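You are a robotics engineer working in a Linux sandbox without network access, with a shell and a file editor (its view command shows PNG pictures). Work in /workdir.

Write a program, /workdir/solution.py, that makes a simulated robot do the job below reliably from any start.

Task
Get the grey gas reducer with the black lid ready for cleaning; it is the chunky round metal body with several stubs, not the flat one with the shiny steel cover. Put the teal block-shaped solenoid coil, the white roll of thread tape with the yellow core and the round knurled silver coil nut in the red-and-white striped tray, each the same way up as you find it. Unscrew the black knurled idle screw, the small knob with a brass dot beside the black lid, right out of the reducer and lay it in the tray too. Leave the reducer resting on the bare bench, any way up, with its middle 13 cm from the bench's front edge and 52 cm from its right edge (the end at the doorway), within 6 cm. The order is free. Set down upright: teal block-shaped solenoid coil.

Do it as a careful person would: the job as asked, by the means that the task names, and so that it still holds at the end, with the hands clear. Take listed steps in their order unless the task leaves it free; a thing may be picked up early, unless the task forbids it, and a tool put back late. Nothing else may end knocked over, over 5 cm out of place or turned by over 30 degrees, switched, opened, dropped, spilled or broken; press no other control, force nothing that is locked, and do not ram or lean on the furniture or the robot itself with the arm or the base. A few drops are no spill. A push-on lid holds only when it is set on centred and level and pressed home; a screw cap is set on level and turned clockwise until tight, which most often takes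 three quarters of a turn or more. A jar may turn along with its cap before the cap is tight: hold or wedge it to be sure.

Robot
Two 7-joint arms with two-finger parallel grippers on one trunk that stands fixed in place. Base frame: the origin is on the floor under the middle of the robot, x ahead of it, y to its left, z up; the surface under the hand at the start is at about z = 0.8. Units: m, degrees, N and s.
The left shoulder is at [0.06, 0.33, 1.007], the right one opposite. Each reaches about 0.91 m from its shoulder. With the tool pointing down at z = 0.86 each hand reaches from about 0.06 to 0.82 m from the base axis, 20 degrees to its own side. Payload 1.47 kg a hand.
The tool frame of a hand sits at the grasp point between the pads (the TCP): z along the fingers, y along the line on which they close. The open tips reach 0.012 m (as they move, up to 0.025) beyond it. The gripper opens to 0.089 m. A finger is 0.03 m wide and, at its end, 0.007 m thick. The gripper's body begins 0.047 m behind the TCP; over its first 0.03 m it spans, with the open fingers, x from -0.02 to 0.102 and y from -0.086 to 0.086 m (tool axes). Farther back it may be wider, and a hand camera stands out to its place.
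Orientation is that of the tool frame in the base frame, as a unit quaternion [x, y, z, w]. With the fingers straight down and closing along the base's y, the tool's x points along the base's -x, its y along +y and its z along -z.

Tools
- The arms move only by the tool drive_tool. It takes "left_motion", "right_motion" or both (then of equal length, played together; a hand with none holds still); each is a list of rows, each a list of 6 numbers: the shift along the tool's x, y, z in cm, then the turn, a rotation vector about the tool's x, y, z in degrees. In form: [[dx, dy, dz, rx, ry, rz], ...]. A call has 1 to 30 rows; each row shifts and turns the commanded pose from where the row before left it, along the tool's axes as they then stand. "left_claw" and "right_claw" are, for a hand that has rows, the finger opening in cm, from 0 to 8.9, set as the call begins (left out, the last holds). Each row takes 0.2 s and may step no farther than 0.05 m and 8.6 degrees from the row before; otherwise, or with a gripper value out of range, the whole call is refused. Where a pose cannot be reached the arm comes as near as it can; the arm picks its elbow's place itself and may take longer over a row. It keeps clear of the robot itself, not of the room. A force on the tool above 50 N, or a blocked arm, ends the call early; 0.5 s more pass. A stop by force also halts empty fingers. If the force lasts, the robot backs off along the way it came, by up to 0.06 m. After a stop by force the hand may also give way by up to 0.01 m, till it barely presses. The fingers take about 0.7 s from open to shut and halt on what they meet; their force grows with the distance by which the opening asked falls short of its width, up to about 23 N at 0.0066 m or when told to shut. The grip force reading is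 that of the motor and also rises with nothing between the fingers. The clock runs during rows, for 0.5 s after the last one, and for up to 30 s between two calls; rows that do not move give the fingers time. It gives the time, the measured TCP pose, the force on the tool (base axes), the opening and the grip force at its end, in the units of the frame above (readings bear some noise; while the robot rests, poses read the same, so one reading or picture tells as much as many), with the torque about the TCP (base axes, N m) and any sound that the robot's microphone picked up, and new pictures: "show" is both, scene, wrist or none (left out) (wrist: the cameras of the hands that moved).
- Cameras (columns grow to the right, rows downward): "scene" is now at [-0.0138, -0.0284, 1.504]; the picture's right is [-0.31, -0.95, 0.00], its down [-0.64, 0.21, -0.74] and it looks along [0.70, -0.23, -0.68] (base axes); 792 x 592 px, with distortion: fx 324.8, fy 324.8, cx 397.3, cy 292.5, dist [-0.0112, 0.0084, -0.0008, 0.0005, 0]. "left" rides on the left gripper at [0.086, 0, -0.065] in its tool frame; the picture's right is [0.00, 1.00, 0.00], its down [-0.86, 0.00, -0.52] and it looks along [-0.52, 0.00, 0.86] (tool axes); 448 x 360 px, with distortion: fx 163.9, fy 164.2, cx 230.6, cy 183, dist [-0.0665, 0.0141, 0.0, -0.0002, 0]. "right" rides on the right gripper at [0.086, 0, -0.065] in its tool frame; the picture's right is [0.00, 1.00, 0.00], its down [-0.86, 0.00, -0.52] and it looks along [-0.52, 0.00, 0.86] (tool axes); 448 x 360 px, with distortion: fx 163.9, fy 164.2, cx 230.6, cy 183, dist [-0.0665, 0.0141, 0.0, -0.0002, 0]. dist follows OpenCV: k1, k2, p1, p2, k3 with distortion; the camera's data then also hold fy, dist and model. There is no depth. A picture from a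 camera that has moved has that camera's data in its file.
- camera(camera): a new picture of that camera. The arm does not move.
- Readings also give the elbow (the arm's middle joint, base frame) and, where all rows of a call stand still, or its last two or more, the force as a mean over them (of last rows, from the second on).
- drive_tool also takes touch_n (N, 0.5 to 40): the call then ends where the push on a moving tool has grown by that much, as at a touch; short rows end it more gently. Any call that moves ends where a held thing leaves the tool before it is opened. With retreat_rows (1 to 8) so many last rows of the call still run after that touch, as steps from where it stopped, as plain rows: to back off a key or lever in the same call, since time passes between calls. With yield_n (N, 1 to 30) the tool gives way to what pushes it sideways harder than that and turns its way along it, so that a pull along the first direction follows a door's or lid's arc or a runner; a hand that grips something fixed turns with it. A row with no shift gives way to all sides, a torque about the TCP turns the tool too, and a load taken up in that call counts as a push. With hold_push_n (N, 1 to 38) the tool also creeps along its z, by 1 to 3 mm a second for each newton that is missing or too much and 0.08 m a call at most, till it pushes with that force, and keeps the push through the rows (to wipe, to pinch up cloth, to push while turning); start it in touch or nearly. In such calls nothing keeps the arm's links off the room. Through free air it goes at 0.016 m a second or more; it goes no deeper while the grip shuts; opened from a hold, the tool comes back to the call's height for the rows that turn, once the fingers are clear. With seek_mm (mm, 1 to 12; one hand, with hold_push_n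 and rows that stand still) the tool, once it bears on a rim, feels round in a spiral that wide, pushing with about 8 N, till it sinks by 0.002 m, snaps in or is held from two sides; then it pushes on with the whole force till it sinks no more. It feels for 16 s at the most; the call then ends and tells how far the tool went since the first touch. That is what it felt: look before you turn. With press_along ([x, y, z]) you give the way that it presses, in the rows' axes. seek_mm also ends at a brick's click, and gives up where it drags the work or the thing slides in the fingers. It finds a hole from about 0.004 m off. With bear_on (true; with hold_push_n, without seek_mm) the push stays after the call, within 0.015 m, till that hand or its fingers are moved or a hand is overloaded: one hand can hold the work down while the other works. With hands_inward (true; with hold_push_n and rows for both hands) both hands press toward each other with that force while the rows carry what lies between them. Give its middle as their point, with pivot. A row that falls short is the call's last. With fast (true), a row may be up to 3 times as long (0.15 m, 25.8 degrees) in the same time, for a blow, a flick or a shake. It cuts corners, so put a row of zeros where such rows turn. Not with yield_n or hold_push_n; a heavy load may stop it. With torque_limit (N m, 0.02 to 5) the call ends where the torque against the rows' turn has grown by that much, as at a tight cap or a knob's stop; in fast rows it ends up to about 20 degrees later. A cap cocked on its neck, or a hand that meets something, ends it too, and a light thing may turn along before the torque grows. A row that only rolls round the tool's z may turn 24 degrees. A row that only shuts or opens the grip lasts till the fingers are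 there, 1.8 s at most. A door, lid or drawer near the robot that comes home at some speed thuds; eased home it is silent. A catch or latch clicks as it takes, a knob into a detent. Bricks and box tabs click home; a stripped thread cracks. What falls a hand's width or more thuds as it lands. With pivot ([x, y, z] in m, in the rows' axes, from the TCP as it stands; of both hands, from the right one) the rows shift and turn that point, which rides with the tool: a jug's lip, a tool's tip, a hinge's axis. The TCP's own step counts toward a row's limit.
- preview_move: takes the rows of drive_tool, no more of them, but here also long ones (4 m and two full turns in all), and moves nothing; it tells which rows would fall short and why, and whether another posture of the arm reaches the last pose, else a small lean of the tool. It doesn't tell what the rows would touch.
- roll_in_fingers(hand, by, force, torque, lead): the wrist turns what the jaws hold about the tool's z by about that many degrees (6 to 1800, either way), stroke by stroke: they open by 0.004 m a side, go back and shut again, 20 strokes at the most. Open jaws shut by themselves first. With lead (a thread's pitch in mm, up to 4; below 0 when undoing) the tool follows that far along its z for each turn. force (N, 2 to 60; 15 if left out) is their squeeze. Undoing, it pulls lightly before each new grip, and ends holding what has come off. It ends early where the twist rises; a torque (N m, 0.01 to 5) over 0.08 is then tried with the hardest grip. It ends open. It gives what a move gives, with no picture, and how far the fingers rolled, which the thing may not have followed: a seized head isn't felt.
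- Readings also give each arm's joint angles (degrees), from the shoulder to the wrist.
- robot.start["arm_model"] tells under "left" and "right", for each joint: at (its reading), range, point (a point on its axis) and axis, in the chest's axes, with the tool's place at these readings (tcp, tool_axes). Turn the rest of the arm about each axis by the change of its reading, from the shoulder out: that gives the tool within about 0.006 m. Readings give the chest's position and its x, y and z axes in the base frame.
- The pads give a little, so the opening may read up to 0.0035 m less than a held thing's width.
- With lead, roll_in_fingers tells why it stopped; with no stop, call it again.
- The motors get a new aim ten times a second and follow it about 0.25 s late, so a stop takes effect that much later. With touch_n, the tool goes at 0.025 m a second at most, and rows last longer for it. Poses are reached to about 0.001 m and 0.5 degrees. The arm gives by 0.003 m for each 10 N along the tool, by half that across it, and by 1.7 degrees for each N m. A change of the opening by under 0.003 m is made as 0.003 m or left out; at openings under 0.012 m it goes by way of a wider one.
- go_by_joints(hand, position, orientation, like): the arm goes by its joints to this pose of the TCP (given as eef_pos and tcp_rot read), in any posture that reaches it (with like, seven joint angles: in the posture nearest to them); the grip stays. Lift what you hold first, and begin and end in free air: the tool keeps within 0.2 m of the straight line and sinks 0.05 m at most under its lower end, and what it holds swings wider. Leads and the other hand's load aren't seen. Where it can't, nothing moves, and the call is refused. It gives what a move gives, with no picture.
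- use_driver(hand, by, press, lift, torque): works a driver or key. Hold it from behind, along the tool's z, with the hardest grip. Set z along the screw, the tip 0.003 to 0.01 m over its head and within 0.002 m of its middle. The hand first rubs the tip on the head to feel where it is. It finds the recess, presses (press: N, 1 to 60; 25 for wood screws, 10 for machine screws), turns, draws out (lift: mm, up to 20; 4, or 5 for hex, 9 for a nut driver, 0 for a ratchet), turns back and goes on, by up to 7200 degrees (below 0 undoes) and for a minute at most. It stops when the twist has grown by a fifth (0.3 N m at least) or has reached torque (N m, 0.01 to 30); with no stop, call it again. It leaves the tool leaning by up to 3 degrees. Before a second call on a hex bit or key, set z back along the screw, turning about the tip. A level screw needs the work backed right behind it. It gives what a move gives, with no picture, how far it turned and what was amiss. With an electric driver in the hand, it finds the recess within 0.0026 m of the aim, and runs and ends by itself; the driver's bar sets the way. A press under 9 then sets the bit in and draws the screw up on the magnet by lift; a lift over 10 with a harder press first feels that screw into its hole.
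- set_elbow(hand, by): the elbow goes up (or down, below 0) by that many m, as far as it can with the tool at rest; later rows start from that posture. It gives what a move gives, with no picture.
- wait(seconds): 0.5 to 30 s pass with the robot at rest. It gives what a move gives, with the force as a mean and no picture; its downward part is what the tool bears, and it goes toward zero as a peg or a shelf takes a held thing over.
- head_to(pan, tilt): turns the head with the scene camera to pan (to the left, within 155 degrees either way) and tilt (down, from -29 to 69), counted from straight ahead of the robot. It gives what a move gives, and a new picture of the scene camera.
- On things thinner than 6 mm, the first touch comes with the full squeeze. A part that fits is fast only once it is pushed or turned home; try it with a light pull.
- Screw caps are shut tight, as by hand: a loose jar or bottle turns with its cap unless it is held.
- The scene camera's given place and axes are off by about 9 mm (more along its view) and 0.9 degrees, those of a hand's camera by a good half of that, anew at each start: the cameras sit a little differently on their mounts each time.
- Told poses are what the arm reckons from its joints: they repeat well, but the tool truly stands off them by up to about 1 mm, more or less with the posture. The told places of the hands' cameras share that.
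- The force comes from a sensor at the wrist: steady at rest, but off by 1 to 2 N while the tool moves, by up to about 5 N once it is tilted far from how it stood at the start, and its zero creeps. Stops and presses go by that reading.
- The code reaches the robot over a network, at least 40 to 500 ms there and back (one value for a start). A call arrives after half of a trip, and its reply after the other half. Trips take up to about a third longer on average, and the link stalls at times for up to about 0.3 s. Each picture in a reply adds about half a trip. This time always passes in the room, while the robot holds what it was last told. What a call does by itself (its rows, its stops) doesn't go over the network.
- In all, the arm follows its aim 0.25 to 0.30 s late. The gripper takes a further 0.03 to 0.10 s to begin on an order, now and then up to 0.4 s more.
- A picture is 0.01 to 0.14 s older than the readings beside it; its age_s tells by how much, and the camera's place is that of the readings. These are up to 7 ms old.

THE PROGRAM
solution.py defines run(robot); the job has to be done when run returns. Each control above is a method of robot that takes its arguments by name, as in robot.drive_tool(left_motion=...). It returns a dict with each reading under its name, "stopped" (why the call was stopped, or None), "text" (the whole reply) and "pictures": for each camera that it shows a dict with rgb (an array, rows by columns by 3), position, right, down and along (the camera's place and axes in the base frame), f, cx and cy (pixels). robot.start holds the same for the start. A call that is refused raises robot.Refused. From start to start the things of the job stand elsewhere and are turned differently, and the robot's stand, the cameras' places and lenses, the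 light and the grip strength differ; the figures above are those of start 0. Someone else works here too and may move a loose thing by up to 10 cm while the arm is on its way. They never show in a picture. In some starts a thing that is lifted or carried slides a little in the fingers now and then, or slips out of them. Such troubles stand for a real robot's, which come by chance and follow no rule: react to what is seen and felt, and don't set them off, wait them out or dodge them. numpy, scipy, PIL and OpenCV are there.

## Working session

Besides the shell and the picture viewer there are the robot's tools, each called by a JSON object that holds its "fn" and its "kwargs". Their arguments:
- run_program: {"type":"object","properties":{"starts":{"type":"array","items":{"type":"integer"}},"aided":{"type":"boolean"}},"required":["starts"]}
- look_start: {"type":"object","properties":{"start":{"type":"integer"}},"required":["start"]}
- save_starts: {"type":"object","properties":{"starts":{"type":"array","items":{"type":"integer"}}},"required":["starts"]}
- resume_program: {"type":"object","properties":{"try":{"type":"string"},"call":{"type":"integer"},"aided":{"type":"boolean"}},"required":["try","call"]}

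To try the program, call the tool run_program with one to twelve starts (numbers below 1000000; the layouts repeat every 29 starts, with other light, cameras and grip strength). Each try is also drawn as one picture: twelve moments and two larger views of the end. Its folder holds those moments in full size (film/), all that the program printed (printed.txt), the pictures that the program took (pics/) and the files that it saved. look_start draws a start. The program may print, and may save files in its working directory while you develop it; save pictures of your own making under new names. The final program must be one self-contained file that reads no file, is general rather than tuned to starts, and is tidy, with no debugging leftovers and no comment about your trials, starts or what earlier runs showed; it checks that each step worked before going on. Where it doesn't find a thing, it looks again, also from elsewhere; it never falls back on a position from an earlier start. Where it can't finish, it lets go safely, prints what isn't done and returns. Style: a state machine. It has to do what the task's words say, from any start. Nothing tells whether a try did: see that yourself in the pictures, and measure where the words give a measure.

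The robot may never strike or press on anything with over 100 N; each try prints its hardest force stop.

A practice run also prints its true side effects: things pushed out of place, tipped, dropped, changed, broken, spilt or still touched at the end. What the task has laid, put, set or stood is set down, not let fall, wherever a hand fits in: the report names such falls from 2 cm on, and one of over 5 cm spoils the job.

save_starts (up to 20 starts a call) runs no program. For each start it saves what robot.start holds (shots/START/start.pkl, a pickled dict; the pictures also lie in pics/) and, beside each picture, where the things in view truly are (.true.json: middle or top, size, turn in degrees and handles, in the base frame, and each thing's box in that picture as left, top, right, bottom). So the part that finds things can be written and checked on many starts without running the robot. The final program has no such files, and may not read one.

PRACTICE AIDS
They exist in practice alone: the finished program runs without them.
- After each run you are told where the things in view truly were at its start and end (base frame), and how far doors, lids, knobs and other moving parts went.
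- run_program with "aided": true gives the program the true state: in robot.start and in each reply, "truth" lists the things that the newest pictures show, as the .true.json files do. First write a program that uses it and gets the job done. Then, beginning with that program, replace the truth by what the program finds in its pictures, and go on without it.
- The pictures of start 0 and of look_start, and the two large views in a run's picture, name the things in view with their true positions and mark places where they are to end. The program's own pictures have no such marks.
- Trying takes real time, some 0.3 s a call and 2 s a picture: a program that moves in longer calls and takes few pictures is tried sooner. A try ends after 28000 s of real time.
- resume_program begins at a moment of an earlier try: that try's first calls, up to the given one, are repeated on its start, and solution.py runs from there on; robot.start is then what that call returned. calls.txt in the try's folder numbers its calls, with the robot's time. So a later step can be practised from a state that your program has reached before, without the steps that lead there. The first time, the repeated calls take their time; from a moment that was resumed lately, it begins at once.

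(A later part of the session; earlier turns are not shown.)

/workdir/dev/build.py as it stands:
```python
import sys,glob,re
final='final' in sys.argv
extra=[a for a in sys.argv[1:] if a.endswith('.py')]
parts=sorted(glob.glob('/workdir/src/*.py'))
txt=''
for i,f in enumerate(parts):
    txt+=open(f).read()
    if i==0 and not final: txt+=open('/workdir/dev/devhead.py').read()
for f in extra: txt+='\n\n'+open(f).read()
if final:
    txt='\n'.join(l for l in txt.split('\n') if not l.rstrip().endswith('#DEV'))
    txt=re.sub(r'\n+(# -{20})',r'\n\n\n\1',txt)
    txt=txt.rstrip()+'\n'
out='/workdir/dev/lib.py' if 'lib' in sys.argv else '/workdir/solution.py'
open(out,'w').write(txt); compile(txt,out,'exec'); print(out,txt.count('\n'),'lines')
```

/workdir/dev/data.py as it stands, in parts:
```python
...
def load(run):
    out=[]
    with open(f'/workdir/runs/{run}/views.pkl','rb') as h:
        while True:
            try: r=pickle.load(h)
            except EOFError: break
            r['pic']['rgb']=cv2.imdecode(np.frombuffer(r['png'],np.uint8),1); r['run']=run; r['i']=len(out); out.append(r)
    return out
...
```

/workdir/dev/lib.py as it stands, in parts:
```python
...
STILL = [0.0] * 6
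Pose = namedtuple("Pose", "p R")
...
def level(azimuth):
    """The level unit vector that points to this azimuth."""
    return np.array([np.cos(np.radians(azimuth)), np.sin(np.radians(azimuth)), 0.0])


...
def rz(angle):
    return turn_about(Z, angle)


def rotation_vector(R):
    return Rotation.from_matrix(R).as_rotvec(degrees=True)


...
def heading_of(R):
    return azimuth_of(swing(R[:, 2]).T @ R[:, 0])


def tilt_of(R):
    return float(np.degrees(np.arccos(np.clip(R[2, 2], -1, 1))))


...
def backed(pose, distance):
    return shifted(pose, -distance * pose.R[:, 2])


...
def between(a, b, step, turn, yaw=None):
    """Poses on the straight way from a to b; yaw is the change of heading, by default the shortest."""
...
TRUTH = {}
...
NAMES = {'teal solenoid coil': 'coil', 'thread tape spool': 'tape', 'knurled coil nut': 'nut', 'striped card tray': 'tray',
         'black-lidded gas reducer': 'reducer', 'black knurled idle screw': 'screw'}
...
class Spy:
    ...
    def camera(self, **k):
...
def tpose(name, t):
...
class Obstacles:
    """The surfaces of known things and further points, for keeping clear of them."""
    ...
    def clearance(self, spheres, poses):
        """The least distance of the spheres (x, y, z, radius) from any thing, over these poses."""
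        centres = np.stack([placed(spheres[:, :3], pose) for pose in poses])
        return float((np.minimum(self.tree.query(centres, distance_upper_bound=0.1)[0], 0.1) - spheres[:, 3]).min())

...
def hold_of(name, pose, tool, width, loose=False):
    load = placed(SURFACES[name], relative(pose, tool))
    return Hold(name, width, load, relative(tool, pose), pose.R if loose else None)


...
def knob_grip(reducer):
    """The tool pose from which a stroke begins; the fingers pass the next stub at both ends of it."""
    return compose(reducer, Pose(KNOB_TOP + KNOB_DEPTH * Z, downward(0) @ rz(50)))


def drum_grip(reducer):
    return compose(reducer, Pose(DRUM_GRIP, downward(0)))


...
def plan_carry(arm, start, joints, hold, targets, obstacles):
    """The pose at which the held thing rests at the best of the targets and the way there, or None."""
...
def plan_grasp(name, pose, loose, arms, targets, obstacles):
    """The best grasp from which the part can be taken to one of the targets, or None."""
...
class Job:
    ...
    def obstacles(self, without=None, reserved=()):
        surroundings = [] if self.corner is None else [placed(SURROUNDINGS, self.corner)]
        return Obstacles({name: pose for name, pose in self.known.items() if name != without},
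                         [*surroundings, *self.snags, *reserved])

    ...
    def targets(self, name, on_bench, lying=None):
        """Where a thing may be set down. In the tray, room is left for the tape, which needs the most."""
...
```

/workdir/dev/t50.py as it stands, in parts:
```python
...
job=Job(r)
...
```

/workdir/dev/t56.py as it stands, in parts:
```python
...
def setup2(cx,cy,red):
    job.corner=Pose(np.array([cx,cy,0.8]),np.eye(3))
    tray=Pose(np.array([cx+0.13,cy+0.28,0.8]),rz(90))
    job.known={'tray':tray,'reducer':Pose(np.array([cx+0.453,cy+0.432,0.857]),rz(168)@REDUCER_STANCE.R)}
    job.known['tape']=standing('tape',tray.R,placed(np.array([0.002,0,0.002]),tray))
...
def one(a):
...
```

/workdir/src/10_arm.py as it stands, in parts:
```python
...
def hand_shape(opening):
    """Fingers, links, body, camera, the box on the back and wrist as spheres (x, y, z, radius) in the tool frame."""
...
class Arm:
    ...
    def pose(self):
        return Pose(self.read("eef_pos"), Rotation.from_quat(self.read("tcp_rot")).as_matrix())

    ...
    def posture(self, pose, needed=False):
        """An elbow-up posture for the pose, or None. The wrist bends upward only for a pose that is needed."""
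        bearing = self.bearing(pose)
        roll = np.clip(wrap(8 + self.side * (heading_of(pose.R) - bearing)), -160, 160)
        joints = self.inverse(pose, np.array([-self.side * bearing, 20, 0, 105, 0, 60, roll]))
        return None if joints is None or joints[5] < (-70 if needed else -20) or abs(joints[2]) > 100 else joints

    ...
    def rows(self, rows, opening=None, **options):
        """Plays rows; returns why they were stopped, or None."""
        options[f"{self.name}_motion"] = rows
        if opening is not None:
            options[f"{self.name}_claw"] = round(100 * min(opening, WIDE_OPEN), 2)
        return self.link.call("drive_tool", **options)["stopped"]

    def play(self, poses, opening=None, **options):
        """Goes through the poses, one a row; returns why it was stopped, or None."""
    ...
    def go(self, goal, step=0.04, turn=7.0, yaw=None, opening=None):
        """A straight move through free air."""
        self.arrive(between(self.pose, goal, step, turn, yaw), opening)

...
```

View /workdir/dev/m.png

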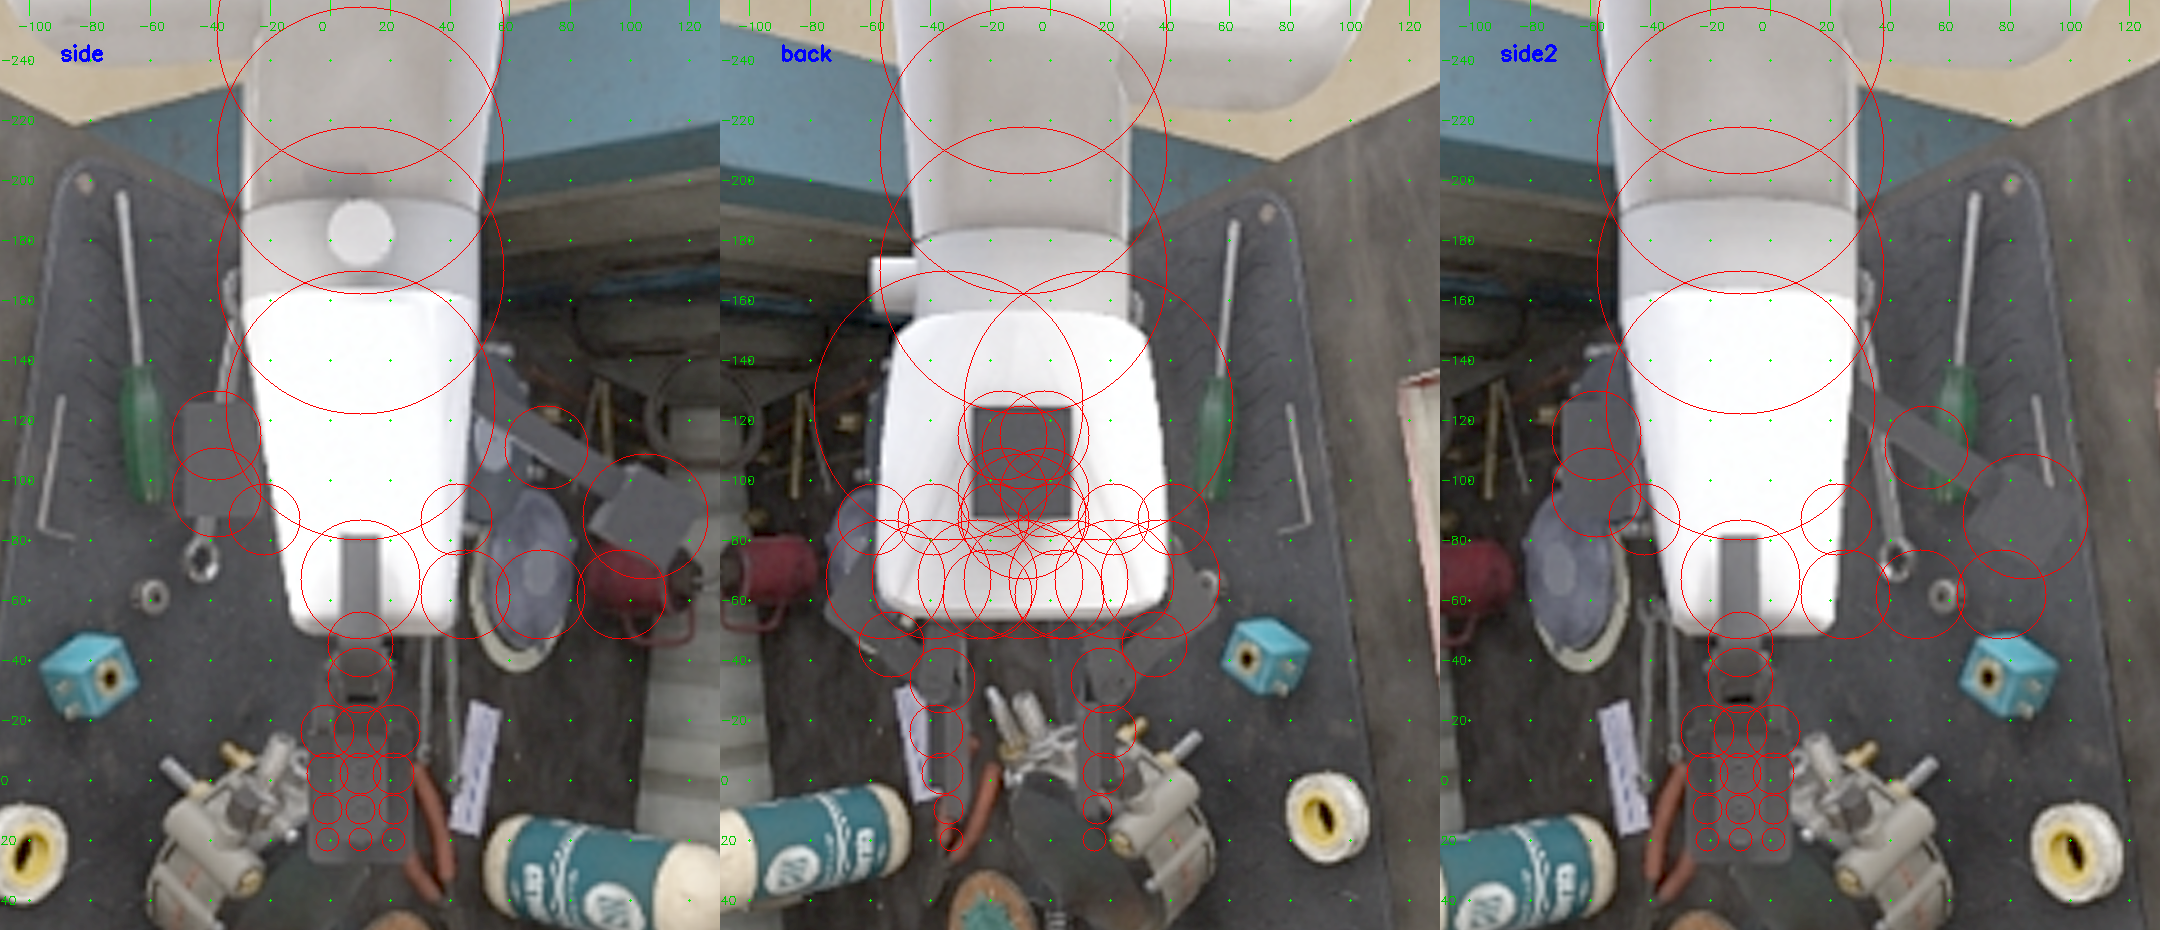

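```bash
cd /workdir/dev; cat > t62.py <<'E'
from t56 import *
import json, lib_old
new=lib.hand_shape
def truth(s):
    T={}
    for f in glob.glob(f'/workdir/shots/{s}/pics/*.true.json'):
        d=json.load(open(f)); d=d if isinstance(d,list) else d.get('things',d.get('truth'))
        for t in d:
            if t['name'] in NAMES and 'centre' in t: T[NAMES[t['name']]]=t
    return T
def layout(s):
    T=truth(s); res=[]
    if 'tape' not in T or 'tray' not in T: return s,'?'
    tray=tpose('tray',T['tray']); cx,cy=tray.p[0]-0.13,tray.p[1]-0.28
    for shape in (lib_old.hand_shape,new):
        lib.hand_shape=shape
        setup2(cx,cy,0)
        job.known['tape']=tpose('tape',T['tape'])
        job.known['nut']=Pose(np.array([cx+0.375,cy+0.29,0.811]),np.eye(3))
        job.known['coil']=Pose(np.array([cx+0.315,cy+0.348,0.825])-0.0055*level(-215),rz(-215))
        out=[]
        for n in ('tape','coil','nut'):
            ob=job.obstacles(n); tg=job.targets(n,False,None)
            g=plan_grasp(n,job.known[n],False,(job.right,job.left),tg,ob)
            if g:
                out.append('%s%5d/%02d r%2.0f%s'%(g.arm.name[0],round(heading_of(g.pose.R)),round(180-tilt_of(g.pose.R)),1000*ob.clearance(new(g.opening),[backed(g.pose,b) for b in (0,.012,.025,.05,.075)]),'t' if g.opening-g.width<0.01 else ' '))
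                job.known[n]=plan_carry(g.arm,g.pose,g.arm.posture(g.pose),hold_of(n,job.known[n],g.pose,g.width),tg,ob) and tg[0][0] or tg[0][0]
            else: out.append('-'*14)
        res.append(' '.join(out))
    return s,' || '.join(res)
if __name__=='__main__':
    for s,r in mp.Pool(2).imap(layout,range(29)): print('%2d'%s,r,flush=True)
    setup2(0.28,-0.35,0); red=job.known['reducer']; ob=Obstacles({'reducer':red})
    for nm,p,o in (('knob',backed(knob_grip(red),0.06),0.089),('knob',backed(knob_grip(red),0.06),0.032),('drum',backed(drum_grip(red),0.10),0.089)):
        print(nm,o,[round(1000*ob.clearance(f(o),[p]),1) for f in (lib_old.hand_shape,new)])
E
timeout 570 python3 t62.py
```

```text
 0 r  165/00 r15  r  -35/30 r23  r  -90/00 r20  || r  150/00 r25  r  -35/30 r23  r  -75/00 r24 
 1 r   45/15 r25  r  -35/30 r23  r  -90/00 r20  || r   45/15 r25  r  -35/30 r23  r  -75/00 r24 
 2 r  150/00 r20  r  -35/30 r23  r  -90/00 r20  || r  150/00 r20  r  -35/30 r23  r  -75/00 r24 
 3 r  165/00 r12  r  -35/30 r23  r  -90/00 r20  || r  150/00 r23  r  -35/30 r23  r  -75/00 r24 
 4 r  135/00 r31  r  -35/30 r23  r  -90/00 r20  || r  135/00 r31  r  -35/30 r23  r  -75/00 r24 
 5 r   30/00 r23  r  -35/30 r23  r  -90/00 r20  || r   30/00 r23  r  -35/30 r23  r  -75/00 r24 
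 6 r   30/00 r27  r  -35/30 r23  r  -90/00 r20  || r   30/00 r27  r  -35/30 r23  r  -75/00 r24 
 7 r   30/00 r30  r  -35/30 r23  r  -90/00 r20  || r   30/00 r30  r  -35/30 r23  r  -75/00 r24 
 8 r  165/00 r20  r  -35/30 r23  r  -90/00 r20  || r  150/00 r30  r  -35/30 r23  r  -75/00 r24 
 9 r  165/00 r14  r  -35/30 r23  r  -90/00 r20  || r  150/00 r14  r  -35/30 r23  r  -75/00 r24 
10 r  150/00 r19  r  -35/30 r23  r  -90/00 r20  || r  150/00 r19  r  -35/30 r23  r  -75/00 r24 
11 r  135/00 r22  r  -35/30 r23  r  -90/00 r20  || r  120/00 r25  r  -35/30 r23  r  -75/00 r24 
12 r  165/00 r22  r  -35/30 r23  r  -90/00 r20  || r  150/00 r30  r  -35/30 r23  r  -75/00 r24 
13 r   30/15 r34  r  -35/30 r23  r  -90/00 r20  || r   30/15 r34  r  -35/30 r23  r  -75/00 r24 
14 r  165/00 r 9  r  -35/30 r23  r  -90/00 r20  || r  150/00 r21  r  -35/30 r23  r  -75/00 r24 
15 r -165/00 r23  r  -35/30 r23  r  -90/00 r20  || r  180/00 r26  r  -35/30 r23  r  -75/00 r24 
16 r  150/00 r25  r  -35/30 r23  r  -90/00 r20  || r  150/00 r25  r  -35/30 r23  r  -75/00 r24 
17 r  150/00 r21  r  -35/30 r23  r  -90/00 r20  || r  135/00 r26  r  -35/30 r23  r  -75/00 r24 
18 r  165/00 r18  r  -35/30 r23  r  -90/00 r20  || r  150/00 r18  r  -35/30 r23  r  -75/00 r24 
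19 r  150/00 r24  r  -35/30 r23  r  -90/00 r20  || r  135/00 r27  r  -35/30 r23  r  -75/00 r24 
20 r  165/00 r16  r  -35/30 r23  r  -90/00 r20  || r  150/00 r16  r  -35/30 r23  r  -75/00 r24 
21 r  150/00 r23  r  -35/30 r23  r  -90/00 r20  || r  150/00 r23  r  -35/30 r23  r  -75/00 r24 
22 r  150/00 r18  r  -35/30 r23  r  -90/00 r20  || r  150/00 r18  r  -35/30 r23  r  -75/00 r24 
23 r  165/00 r22  r  -35/30 r23  r  -90/00 r20  || r  150/00 r23  r  -35/30 r23  r  -75/00 r24 
24 r  165/00 r18  r  -35/30 r23  r  -90/00 r20  || r  150/00 r17  r  -35/30 r23  r  -75/00 r24 
25 r   45/15 r25  r  -35/30 r23  r  -90/00 r20  || r   45/15 r25  r  -35/30 r23  r  -75/00 r24 
26 r   30/15 r21  r  -35/30 r23  r  -90/00 r20  || r   30/15 r21  r  -35/30 r23  r  -75/00 r24 
27 r   30/00 r32  r  -35/30 r23  r  -90/00 r20  || r   30/00 r32  r  -35/30 r23  r  -75/00 r24 
28 r  120/00 r25  r  -35/30 r23  r  -90/00 r20  || r  120/00 r25  r  -35/30 r23  r  -75/00 r24 
knob 0.089 [45.5, 45.5]
knob 0.032 [25.8, 25.8]
drum 0.089 [46.5, 46.5]
```

```bash
cd /workdir/dev; cat > t63.py <<'E'
from t56 import *
import lib_old
new=lib.hand_shape
def both(a):
    lib.hand_shape=(lib_old.hand_shape,new)[a[0]]
    return one(a[1:])
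if __name__=='__main__':
    pool=mp.Pool(2)
    print('top          ',' '.join('%5d'%t for t in range(0,360,30)))
    for cx,cy in ((0.33,-0.35),(0.28,-0.45)):
      for k in ('x+','up','lean'):
        for v in (0,1):
          print('%-4s %.2f %s'%(k,cx,('old','new')[v]),' '.join(pool.map(both,[(v,k,top,cx,cy,0.15,0.48) for top in range(0,360,30)])),flush=True)
E
timeout 570 python3 t63.py
```

```text
top               0    30    60    90   120   150   180   210   240   270   300   330
x+   0.33 old Tl30  Tl30  Tl30  Tl70  Tr30  Tr30  Tr70  Tr20  Tl20  Tr20  Tr20  Tr30 
x+   0.33 new Tl30  Tl30  Tl30  Tl30  Tr30  Tr30  Tr30  Tr30  Tl30  Tr30  Tr30  Tr30 
up   0.33 old Tl30  Tl30  Tl30  Tl70  Tr30  Tr30  Tr70  Tr30  Tl20  Tr20  Tr20  Tr30 
up   0.33 new Tl30  Tl30  Tl30  Tl30  Tr30  Tr30  Tr30  Tr30  Tl30  Tr30  Tr30  Tr30 
lean 0.33 old Tr16  Tr06  Tr06  Tr16  Tr26  Tr36  Tr46  Tr46  Tr46  Tr46  Tr46  Tr36 
lean 0.33 new Tr16  Tr06  Tr06  Tr16  Tr26  Tr36  Tr46  Tr46  Tr46  Tr46  Tr46  Tr36 
x+   0.28 old Tr30  Tr30  Tr30  Tr30  Tr30  Tr30  Tr70  Tl20  Tr20  Tr20  Tr20  Tr30 
x+   0.28 new Tr30  Tr30  Tr30  Tr30  Tr30  Tr30  Tr30  Tl30  Tr30  Tr30  Tr30  Tr30 
up   0.28 old Tr30  Tr30  Tr30  Tr30  Tr30  Tr30  Tr70  Tl30  Tl20  Tr20  Tr20  Tr30 
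up   0.28 new Tr30  Tr30  Tr30  Tr30  Tr30  Tr30  Tr30  Tl30  Tr30  Tr30  Tr30  Tr30 
lean 0.28 old Tr36  Tr26  Tr26  Tr36  Tr36  Tr36  Tr46  Tr46  Tr46  Tr46  Tr16  Tr36 
lean 0.28 new Tr26  Tr26  Tr26  Tr36  Tr36  Tr36  Tr46  Tr46  Tr46  Tr46  Tr16  Tr36 
```

```bash
cd /workdir; sed -n 296,320p runs/058_start122/calls.txt | tr '\n' ';'; cat > dev/e36.py <<'E'
def run(robot):
    robot = Spy(robot, quiet=True)
    job = Job(robot)
    arm = job.arm
    g = arm.pose
    arm.rows([STILL] * 4)
    print('at', g.p.round(4), 'open', arm.opening, 'F', arm.force, 'q', arm.joints)
    robot.camera(camera='right'); robot.camera(camera='scene')
    red = tpose('reducer', TRUTH['reducer']); obs = Obstacles({'reducer': red})
    want = backed(knob_grip(red), 0.03)
    print('off the true aim', ((g.p - want.p) @ g.R * 1000).round(1), rotation_vector(want.R.T @ g.R).round(1), TRUTH['reducer'], TRUTH['screw'])
    for k in range(3):
        stopped = arm.play(between(arm.pose, backed(g, -0.03), 0.003, 2.0), touch_n=2.5)
        print('feel', stopped, ((arm.pose.p - g.p) @ g.R * 1000).round(1), (arm.force @ g.R).round(1), 'room %.1f' % (1000 * obs.clearance(hand_shape(arm.opening), [arm.pose])))
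        arm.rows([STILL] * 4)
        print('   rest', (arm.force @ g.R).round(1))
        robot.camera(camera='right')
        arm.go(g, step=0.02)
E
python3 dev/build.py dev/e36.py
```

```text
296 553.3 s camera;297 557.1 s drive_tool;298 557.2 s camera;299 559.0 s drive_tool;300 559.1 s camera;301 562.9 s drive_tool;302 564.0 s drive_tool;303 564.1 s camera;304 567.0 s drive_tool;305 568.8 s drive_tool;306 570.5 s drive_tool;307 573.6 s drive_tool;308 573.7 s camera;309 576.7 s drive_tool;310 576.8 s camera;311 578.4 s drive_tool;312 578.5 s camera;313 587.1 s drive_tool;314 587.2 s camera;315 590.4 s drive_tool;316 590.5 s camera;317 592.2 s drive_tool;318 592.3 s camera;319 595.4 s drive_tool;320 596.4 s drive_tool;/workdir/solution.py 1735 lines
```

{"fn": "resume_program", "kwargs": {"try": "058_start122", "call": 303, "aided": true}}

```text
start 122: the program ran to its end; ended at 583 s after 15 calls; force stops 0; side effects: none; picture: runs/062_start122/film.png
truly, at the start (base frame, m): teal solenoid coil middle [0.545, -0.102, 0.825], turned -125.0 degrees; striped card tray top [0.36, -0.17, 0.802], turned -90.0 degrees; thread tape spool middle [0.524, 0.076, 0.813], turned 95.0 degrees; knurled coil nut middle [0.605, -0.16, 0.811], turned -90.0 degrees; black-lidded gas reducer middle [0.683, -0.018, 0.857], turned 168.0 degrees; bench front strip top [0.36, 0.18, 0.8], turned -90.0 degrees; black knurled idle screw middle [0.607, -0.031, 0.912], turned 168.0 degrees; striped card tray middle [0.36, -0.17, 0.81], turned -90.0 degrees; hex key middle [0.525, -0.231, 0.807], turned -88.0 degrees; green screwdriver middle [0.562, -0.316, 0.817], turned -107.0 degrees
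truly, at the end (base frame, m): teal solenoid coil middle [0.365, -0.22, 0.824], turned -179.0 degrees; striped card tray top [0.36, -0.17, 0.802], turned -90.0 degrees; thread tape spool middle [0.364, -0.168, 0.812], turned 94.0 degrees; knurled coil nut middle [0.35, -0.116, 0.81], turned -104.0 degrees; black-lidded gas reducer middle [0.68, -0.018, 0.857], turned 169.0 degrees; bench front strip top [0.36, 0.18, 0.8], turned -90.0 degrees; black knurled idle screw middle [0.603, -0.041, 0.917], turned 146.0 degrees; hex key middle [0.525, -0.231, 0.807], turned -88.0 degrees; green screwdriver middle [0.562, -0.316, 0.817], turned -107.0 degrees; 19 mm spanner middle [0.655, -0.288, 0.809], turned -87.0 degrees; striped card tray middle [0.36, -0.17, 0.81], turned -90.0 degrees; black hose elbow middle [0.835, 0.089, 0.811], turned -90.0 degrees; cotton waste wad middle [0.572, 0.658, 0.82]; hex cover bolt middle [0.892, -0.249, 0.857], turned -125.0 degrees; blue jar lid middle [0.705, -0.412, 0.813], turned -90.0 degrees; 10 mm spanner middle [0.938, -0.126, 0.803], turned -96.0 degrees
truly, parts that move: probe rod slides from -85 (shut) to 0 (open) mm: -0 at the start, -0 to -0 on the way, -0 at the end
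at [ 0.5969 -0.0848  0.9412] open 0.0315 F [-0.65  0.13 -0.56] q [ -58.4   59.1   80.9  121.2    1.3   22.5 -117.9]
off the true aim [-1.9  2.3 -0.6] [0.4 0.  0.2] {'name': 'black-lidded gas reducer', 'centre': [0.68, -0.018, 0.857], 'size': [0.171, 0.127, 0.188], 'yaw': 169.0, 'tilt': 61, 'foot_top_z': [0.756, 0.959]} {'name': 'black knurled idle screw', 'centre': [0.603, -0.041, 0.917], 'size': [0.019, 0.018, 0.032], 'yaw': 146.0, 'tilt': 61, 'foot_top_z': [0.897, 0.936]}
feel None [ 0.4  0.7 29.5] [-0.  -0.6  0. ] room 3.3
   rest [-0.2 -0.8  0. ]
feel None [-0.3 -0.  30.1] [-0.  -0.8  0.1] room 2.4
   rest [-0.1 -0.6  0.1]
feel stopped in row 10 (right hand): the force on the tool changed by as much as was asked; the commanded pose now lies on the row's line, as far along as the tool got [-0.3  0.  26. ] [ 0.1 -1.2 -0.3] room 2.7
   rest [ 0.1 -1.3  0. ]
```

```bash
cd /workdir; python3 dev/build.py dev/e32.py
```

```text
/workdir/solution.py 1747 lines
```

{"fn": "run_program", "kwargs": {"starts": [200,201,202,203,204,205,206,207,208,209,210,211], "aided": true}}

```text
start 200: the program ran to its end; ended at 236 s after 115 calls; force stops 0; side effects: none; picture: runs/063_start200/film.png
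truly, at the start (base frame, m): teal solenoid coil middle [0.645, -0.002, 0.825], turned -125.0 degrees; striped card tray top [0.46, -0.07, 0.802], turned -90.0 degrees; thread tape spool middle [0.626, 0.142, 0.813], turned 171.0 degrees; knurled coil nut middle [0.705, -0.06, 0.811], turned -90.0 degrees; black-lidded gas reducer middle [0.783, 0.082, 0.857], turned 168.0 degrees; bench front strip top [0.46, 0.28, 0.8], turned -90.0 degrees; striped card tray middle [0.46, -0.07, 0.81], turned -90.0 degrees; black knurled idle screw middle [0.707, 0.069, 0.912], turned 168.0 degrees; hex key middle [0.625, -0.131, 0.807], turned -88.0 degrees
truly, at the end (base frame, m): teal solenoid coil middle [0.463, -0.114, 0.824], turned 179.0 degrees; striped card tray top [0.46, -0.07, 0.802], turned -90.0 degrees; thread tape spool middle [0.464, -0.068, 0.812], turned -54.0 degrees; knurled coil nut middle [0.705, -0.06, 0.811], turned -90.0 degrees; black-lidded gas reducer middle [0.471, 0.159, 0.852], turned 177.0 degrees; bench front strip top [0.46, 0.28, 0.8], turned -90.0 degrees; cotton waste wad middle [0.672, 0.758, 0.82]
truly, parts that move: pliers jaw turns from 0 (shut) to 32 (open) degrees: 0 at the start, 0 to 0 on the way, 0 at the end

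start 201: the program ran to its end; ended at 308 s after 120 calls; force stops 0; side effects: none; picture: runs/063_start201/film.png
truly, at the start (base frame, m): teal solenoid coil middle [0.595, -0.052, 0.825], turned -125.0 degrees; striped card tray top [0.41, -0.12, 0.802], turned -90.0 degrees; thread tape spool middle [0.569, 0.125, 0.813], turned 106.0 degrees; knurled coil nut middle [0.655, -0.11, 0.811], turned -90.0 degrees; black-lidded gas reducer middle [0.733, 0.032, 0.857], turned 168.0 degrees; bench front strip top [0.41, 0.23, 0.8], turned -90.0 degrees; striped card tray middle [0.41, -0.12, 0.81], turned -90.0 degrees; black knurled idle screw middle [0.657, 0.019, 0.912], turned 168.0 degrees; hex key middle [0.575, -0.181, 0.807], turned -88.0 degrees
truly, at the end (base frame, m): teal solenoid coil middle [0.413, -0.171, 0.824], turned -180.0 degrees; striped card tray top [0.41, -0.12, 0.802], turned -90.0 degrees; thread tape spool middle [0.411, -0.119, 0.812], turned 103.0 degrees; knurled coil nut middle [0.655, -0.11, 0.811], turned -90.0 degrees; black-lidded gas reducer middle [0.41, 0.121, 0.852], turned -177.0 degrees; bench front strip top [0.41, 0.23, 0.8], turned -90.0 degrees; cotton waste wad middle [0.622, 0.708, 0.82]
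truly, parts that move: pliers jaw turns from 0 (shut) to 32 (open) degrees: 0 at the start, 0 to 0 on the way, 0 at the end

start 202: the program ran to its end; ended at 444 s after 174 calls; force stops 0; side effects: none; picture: runs/063_start202/film.png
truly, at the start (base frame, m): teal solenoid coil middle [0.595, -0.052, 0.825], turned -125.0 degrees; striped card tray top [0.41, -0.12, 0.802], turned -90.0 degrees; thread tape spool middle [0.582, 0.117, 0.813], turned -180.0 degrees; knurled coil nut middle [0.655, -0.11, 0.811], turned -90.0 degrees; black-lidded gas reducer middle [0.733, 0.032, 0.857], turned 168.0 degrees; bench front strip top [0.41, 0.23, 0.8], turned -90.0 degrees; striped card tray middle [0.41, -0.12, 0.81], turned -90.0 degrees; hex key middle [0.575, -0.181, 0.807], turned -88.0 degrees; black knurled idle screw middle [0.657, 0.019, 0.912], turned 168.0 degrees; green screwdriver middle [0.612, -0.266, 0.817], turned -107.0 degrees
truly, at the end (base frame, m): teal solenoid coil middle [0.412, -0.165, 0.824], turned -180.0 degrees; striped card tray top [0.408, -0.117, 0.802], turned -90.0 degrees; thread tape spool middle [0.403, -0.088, 0.812], turned -171.0 degrees; knurled coil nut middle [0.655, -0.11, 0.811], turned -90.0 degrees; black-lidded gas reducer middle [0.411, 0.121, 0.852], turned -178.0 degrees; bench front strip top [0.41, 0.23, 0.8], turned -90.0 degrees; cotton waste wad middle [0.622, 0.708, 0.82]
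truly, parts that move: pliers jaw turns from 0 (shut) to 32 (open) degrees: 0 at the start, 0 to 0 on the way, 0 at the end

start 203: the program ran to its end; ended at 284 s after 122 calls; force stops 0; side effects: none; picture: runs/063_start203/film.png
truly, at the start (base frame, m): teal solenoid coil middle [0.595, -0.002, 0.825], turned -125.0 degrees; striped card tray top [0.41, -0.07, 0.802], turned -90.0 degrees; thread tape spool middle [0.575, 0.105, 0.813], turned -152.0 degrees; knurled coil nut middle [0.655, -0.06, 0.811], turned -90.0 degrees; black-lidded gas reducer middle [0.733, 0.082, 0.857], turned 168.0 degrees; bench front strip top [0.41, 0.28, 0.8], turned -90.0 degrees; striped card tray middle [0.41, -0.07, 0.81], turned -90.0 degrees; black knurled idle screw middle [0.657, 0.069, 0.912], turned 168.0 degrees; hex key middle [0.575, -0.131, 0.807], turned -88.0 degrees; green screwdriver middle [0.612, -0.216, 0.817], turned -107.0 degrees
truly, at the end (base frame, m): teal solenoid coil middle [0.413, -0.12, 0.824], turned -180.0 degrees; striped card tray top [0.41, -0.07, 0.802], turned -90.0 degrees; thread tape spool middle [0.411, -0.069, 0.812], turned -133.0 degrees; knurled coil nut middle [0.655, -0.06, 0.811], turned -90.0 degrees; black-lidded gas reducer middle [0.409, 0.171, 0.852], turned -177.0 degrees; bench front strip top [0.41, 0.28, 0.8], turned -90.0 degrees; cotton waste wad middle [0.622, 0.758, 0.82]; floral cloth middle [0.718, 0.428, 0.804], its own corners [[0.534, 0.634, 0.801], [0.549, 0.22, 0.801], [0.893, 0.22, 0.801], [0.877, 0.644, 0.801]], 84% lying open
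truly, parts that move: pliers jaw turns from 0 (shut) to 32 (open) degrees: 0 at the start, 0 to 0 on the way, 0 at the end

start 204: the program ran to its end; ended at 257 s after 103 calls; force stops 0; side effects: teal solenoid coil was let fall 5 cm into its place; picture: runs/063_start204/film.png
truly, at the start (base frame, m): teal solenoid coil middle [0.645, -0.002, 0.825], turned -125.0 degrees; striped card tray top [0.46, -0.07, 0.802], turned -90.0 degrees; thread tape spool middle [0.62, 0.134, 0.813], turned -114.0 degrees; knurled coil nut middle [0.705, -0.06, 0.811], turned -90.0 degrees; black-lidded gas reducer middle [0.783, 0.082, 0.857], turned 168.0 degrees; bench front strip top [0.46, 0.28, 0.8], turned -90.0 degrees; striped card tray middle [0.46, -0.07, 0.81], turned -90.0 degrees; hex key middle [0.625, -0.131, 0.807], turned -88.0 degrees
truly, at the end (base frame, m): teal solenoid coil middle [0.494, -0.114, 0.824], turned -179.0 degrees; striped card tray top [0.464, -0.071, 0.802], turned -89.0 degrees; thread tape spool middle [0.462, -0.068, 0.812], turned 1.0 degrees; knurled coil nut middle [0.705, -0.06, 0.811], turned -90.0 degrees; black-lidded gas reducer middle [0.463, 0.17, 0.852], turned -176.0 degrees; bench front strip top [0.46, 0.28, 0.8], turned -90.0 degrees; cotton waste wad middle [0.672, 0.758, 0.82]
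truly, parts that move: pliers jaw turns from 0 (shut) to 32 (open) degrees: 0 at the start, 0 to 0 on the way, 0 at the end

start 205: the program ran to its end; ended at 299 s after 122 calls; force stops 0; side effects: none; picture: runs/063_start205/film.png
truly, at the start (base frame, m): teal solenoid coil middle [0.595, -0.052, 0.825], turned -125.0 degrees; striped card tray top [0.41, -0.12, 0.802], turned -90.0 degrees; thread tape spool middle [0.572, 0.027, 0.813], turned 75.0 degrees; knurled coil nut middle [0.655, -0.11, 0.811], turned -90.0 degrees; black-lidded gas reducer middle [0.733, 0.032, 0.857], turned 168.0 degrees; bench front strip top [0.41, 0.23, 0.8], turned -90.0 degrees; striped card tray middle [0.41, -0.12, 0.81], turned -90.0 degrees; black knurled idle screw middle [0.657, 0.019, 0.912], turned 168.0 degrees; hex key middle [0.575, -0.181, 0.807], turned -88.0 degrees; green screwdriver middle [0.612, -0.266, 0.817], turned -107.0 degrees
truly, at the end (base frame, m): teal solenoid coil middle [0.414, -0.167, 0.824], turned 180.0 degrees; striped card tray top [0.41, -0.12, 0.802], turned -90.0 degrees; thread tape spool middle [0.413, -0.119, 0.812], turned 91.0 degrees; knurled coil nut middle [0.655, -0.11, 0.811], turned -90.0 degrees; black-lidded gas reducer middle [0.41, 0.121, 0.852], turned -177.0 degrees; bench front strip top [0.41, 0.23, 0.8], turned -90.0 degrees; cotton waste wad middle [0.622, 0.708, 0.82]
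truly, parts that move: pliers jaw turns from 0 (shut) to 32 (open) degrees: 0 at the start, 0 to 0 on the way, 0 at the end

start 206: the program ran to its end; ended at 365 s after 150 calls; force stops 0; side effects: none; picture: runs/063_start206/film.png
truly, at the start (base frame, m): teal solenoid coil middle [0.645, -0.052, 0.825], turned -125.0 degrees; striped card tray top [0.46, -0.12, 0.802], turned -90.0 degrees; thread tape spool middle [0.627, 0.063, 0.813], turned 78.0 degrees; knurled coil nut middle [0.705, -0.11, 0.811], turned -90.0 degrees; black-lidded gas reducer middle [0.783, 0.032, 0.857], turned 168.0 degrees; bench front strip top [0.46, 0.23, 0.8], turned -90.0 degrees; striped card tray middle [0.46, -0.12, 0.81], turned -90.0 degrees; black knurled idle screw middle [0.707, 0.019, 0.912], turned 168.0 degrees
truly, at the end (base frame, m): teal solenoid coil middle [0.461, -0.166, 0.824], turned -179.0 degrees; striped card tray top [0.461, -0.119, 0.802], turned -89.0 degrees; thread tape spool middle [0.45, -0.085, 0.812], turned 81.0 degrees; knurled coil nut middle [0.705, -0.11, 0.811], turned -90.0 degrees; black-lidded gas reducer middle [0.462, 0.119, 0.852], turned -178.0 degrees; bench front strip top [0.46, 0.23, 0.8], turned -90.0 degrees; cotton waste wad middle [0.672, 0.708, 0.82]
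truly, parts that move: pliers jaw turns from 0 (shut) to 32 (open) degrees: 0 at the start, 0 to 0 on the way, 0 at the end

start 207: the program ran to its end; ended at 345 s after 141 calls; force stops 0; side effects: none; picture: runs/063_start207/film.png
truly, at the start (base frame, m): teal solenoid coil middle [0.595, -0.052, 0.825], turned -125.0 degrees; striped card tray top [0.41, -0.12, 0.802], turned -90.0 degrees; thread tape spool middle [0.567, 0.086, 0.813], turned 172.0 degrees; knurled coil nut middle [0.655, -0.11, 0.811], turned -90.0 degrees; black-lidded gas reducer middle [0.733, 0.032, 0.857], turned 168.0 degrees; bench front strip top [0.41, 0.23, 0.8], turned -90.0 degrees; striped card tray middle [0.41, -0.12, 0.81], turned -90.0 degrees; black knurled idle screw middle [0.657, 0.019, 0.912], turned 168.0 degrees; hex key middle [0.575, -0.181, 0.807], turned -88.0 degrees
truly, at the end (base frame, m): teal solenoid coil middle [0.413, -0.173, 0.824], turned 90.0 degrees; striped card tray top [0.408, -0.12, 0.802], turned -90.0 degrees; thread tape spool middle [0.41, -0.118, 0.812], turned -168.0 degrees; knurled coil nut middle [0.655, -0.11, 0.811], turned -90.0 degrees; black-lidded gas reducer middle [0.408, 0.122, 0.852], turned -177.0 degrees; bench front strip top [0.41, 0.23, 0.8], turned -90.0 degrees; cotton waste wad middle [0.622, 0.708, 0.82]
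truly, parts that move: pliers jaw turns from 0 (shut) to 32 (open) degrees: 0 at the start, 0 to 0 on the way, 0 at the end

start 208: the program ran to its end; ended at 239 s after 106 calls; force stops 0; side effects: teal solenoid coil was let fall 3 cm into its place; picture: runs/063_start208/film.png
truly, at the start (base frame, m): teal solenoid coil middle [0.595, -0.102, 0.825], turned -125.0 degrees; striped card tray top [0.41, -0.17, 0.802], turned -90.0 degrees; thread tape spool middle [0.571, 0.049, 0.813], turned -84.0 degrees; knurled coil nut middle [0.655, -0.16, 0.811], turned -90.0 degrees; black-lidded gas reducer middle [0.733, -0.018, 0.857], turned 168.0 degrees; bench front strip top [0.41, 0.18, 0.8], turned -90.0 degrees; striped card tray middle [0.41, -0.17, 0.81], turned -90.0 degrees; black knurled idle screw middle [0.657, -0.031, 0.912], turned 168.0 degrees; hex key middle [0.575, -0.231, 0.807], turned -88.0 degrees; green screwdriver middle [0.612, -0.316, 0.817], turned -107.0 degrees
truly, at the end (base frame, m): teal solenoid coil middle [0.427, -0.234, 0.824], turned -117.0 degrees; striped card tray top [0.41, -0.171, 0.802], turned -90.0 degrees; thread tape spool middle [0.409, -0.166, 0.812], turned -60.0 degrees; knurled coil nut middle [0.655, -0.16, 0.811], turned -90.0 degrees; black-lidded gas reducer middle [0.411, 0.071, 0.852], turned -177.0 degrees; bench front strip top [0.41, 0.18, 0.8], turned -90.0 degrees; cotton waste wad middle [0.622, 0.658, 0.82]
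truly, parts that move: pliers jaw turns from 0 (shut) to 32 (open) degrees: 0 at the start, 0 to 0 on the way, 0 at the end

start 209: the program ran to its end; ended at 223 s after 102 calls; force stops 0; side effects: teal solenoid coil was let fall 3 cm into its place; picture: runs/063_start209/film.png
truly, at the start (base frame, m): teal solenoid coil middle [0.545, -0.102, 0.825], turned -125.0 degrees; striped card tray top [0.36, -0.17, 0.802], turned -90.0 degrees; thread tape spool middle [0.524, 0.076, 0.813], turned 95.0 degrees; knurled coil nut middle [0.605, -0.16, 0.811], turned -90.0 degrees; black-lidded gas reducer middle [0.683, -0.018, 0.857], turned 168.0 degrees; bench front strip top [0.36, 0.18, 0.8], turned -90.0 degrees; striped card tray middle [0.36, -0.17, 0.81], turned -90.0 degrees; hex key middle [0.525, -0.231, 0.807], turned -88.0 degrees; black knurled idle screw middle [0.607, -0.031, 0.912], turned 168.0 degrees; green screwdriver middle [0.562, -0.316, 0.817], turned -107.0 degrees; 19 mm spanner middle [0.655, -0.288, 0.809], turned -87.0 degrees
truly, at the end (base frame, m): teal solenoid coil middle [0.374, -0.199, 0.824], turned -148.0 degrees; striped card tray top [0.36, -0.17, 0.802], turned -90.0 degrees; thread tape spool middle [0.357, -0.16, 0.812], turned 97.0 degrees; knurled coil nut middle [0.605, -0.16, 0.811], turned -90.0 degrees; black-lidded gas reducer middle [0.361, 0.072, 0.852], turned -177.0 degrees; bench front strip top [0.36, 0.18, 0.8], turned -90.0 degrees; cotton waste wad middle [0.572, 0.658, 0.82]; probe rod middle [0.734, 0.675, 0.806], slid to -0.0 (shut -0.085, open 0.0); blue jar lid middle [0.705, -0.412, 0.813], turned -90.0 degrees
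truly, parts that move: probe rod slides from -85 (shut) to 0 (open) mm: -0 at the start, -0 to -0 on the way, -0 at the end; pliers jaw turns from 0 (shut) to 32 (open) degrees: 0 at the start, 0 to 0 on the way, 0 at the end

start 210: the program ran to its end; ended at 286 s after 120 calls; force stops 0; side effects: none; picture: runs/063_start210/film.png
truly, at the start (base frame, m): teal solenoid coil middle [0.595, -0.052, 0.825], turned -125.0 degrees; striped card tray top [0.41, -0.12, 0.802], turned -90.0 degrees; thread tape spool middle [0.57, 0.122, 0.813], turned -63.0 degrees; knurled coil nut middle [0.655, -0.11, 0.811], turned -90.0 degrees; black-lidded gas reducer middle [0.733, 0.032, 0.857], turned 168.0 degrees; bench front strip top [0.41, 0.23, 0.8], turned -90.0 degrees; striped card tray middle [0.41, -0.12, 0.81], turned -90.0 degrees; black knurled idle screw middle [0.657, 0.019, 0.912], turned 168.0 degrees; hex key middle [0.575, -0.181, 0.807], turned -88.0 degrees; green screwdriver middle [0.612, -0.266, 0.817], turned -107.0 degrees
truly, at the end (base frame, m): teal solenoid coil middle [0.413, -0.175, 0.824], turned 89.0 degrees; striped card tray top [0.41, -0.12, 0.802], turned -90.0 degrees; thread tape spool middle [0.411, -0.119, 0.812], turned -62.0 degrees; knurled coil nut middle [0.655, -0.11, 0.811], turned -90.0 degrees; black-lidded gas reducer middle [0.413, 0.123, 0.852], turned -177.0 degrees; bench front strip top [0.41, 0.23, 0.8], turned -90.0 degrees; cotton waste wad middle [0.622, 0.708, 0.82]
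truly, parts that move: pliers jaw turns from 0 (shut) to 32 (open) degrees: 0 at the start, 0 to 0 on the way, 0 at the end

start 211: the program ran to its end; ended at 356 s after 143 calls; force stops 0; side effects: none; picture: runs/063_start211/film.png
truly, at the start (base frame, m): teal solenoid coil middle [0.595, -0.052, 0.825], turned -125.0 degrees; striped card tray top [0.41, -0.12, 0.802], turned -90.0 degrees; thread tape spool middle [0.57, 0.055, 0.813], turned -15.0 degrees; knurled coil nut middle [0.655, -0.11, 0.811], turned -90.0 degrees; black-lidded gas reducer middle [0.733, 0.032, 0.857], turned 168.0 degrees; bench front strip top [0.41, 0.23, 0.8], turned -90.0 degrees; striped card tray middle [0.41, -0.12, 0.81], turned -90.0 degrees; black knurled idle screw middle [0.657, 0.019, 0.912], turned 168.0 degrees; hex key middle [0.575, -0.181, 0.807], turned -88.0 degrees; green screwdriver middle [0.612, -0.266, 0.817], turned -107.0 degrees
truly, at the end (base frame, m): teal solenoid coil middle [0.404, -0.175, 0.824], turned 0.0 degrees; striped card tray top [0.401, -0.121, 0.802], turned -90.0 degrees; thread tape spool middle [0.405, -0.119, 0.812], turned -2.0 degrees; knurled coil nut middle [0.655, -0.11, 0.811], turned -90.0 degrees; black-lidded gas reducer middle [0.412, 0.12, 0.852], turned -177.0 degrees; bench front strip top [0.41, 0.23, 0.8], turned -90.0 degrees; cotton waste wad middle [0.622, 0.708, 0.82]
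truly, parts that move: pliers jaw turns from 0 (shut) to 32 (open) degrees: 0 at the start, 0 to 0 on the way, 0 at the end
```

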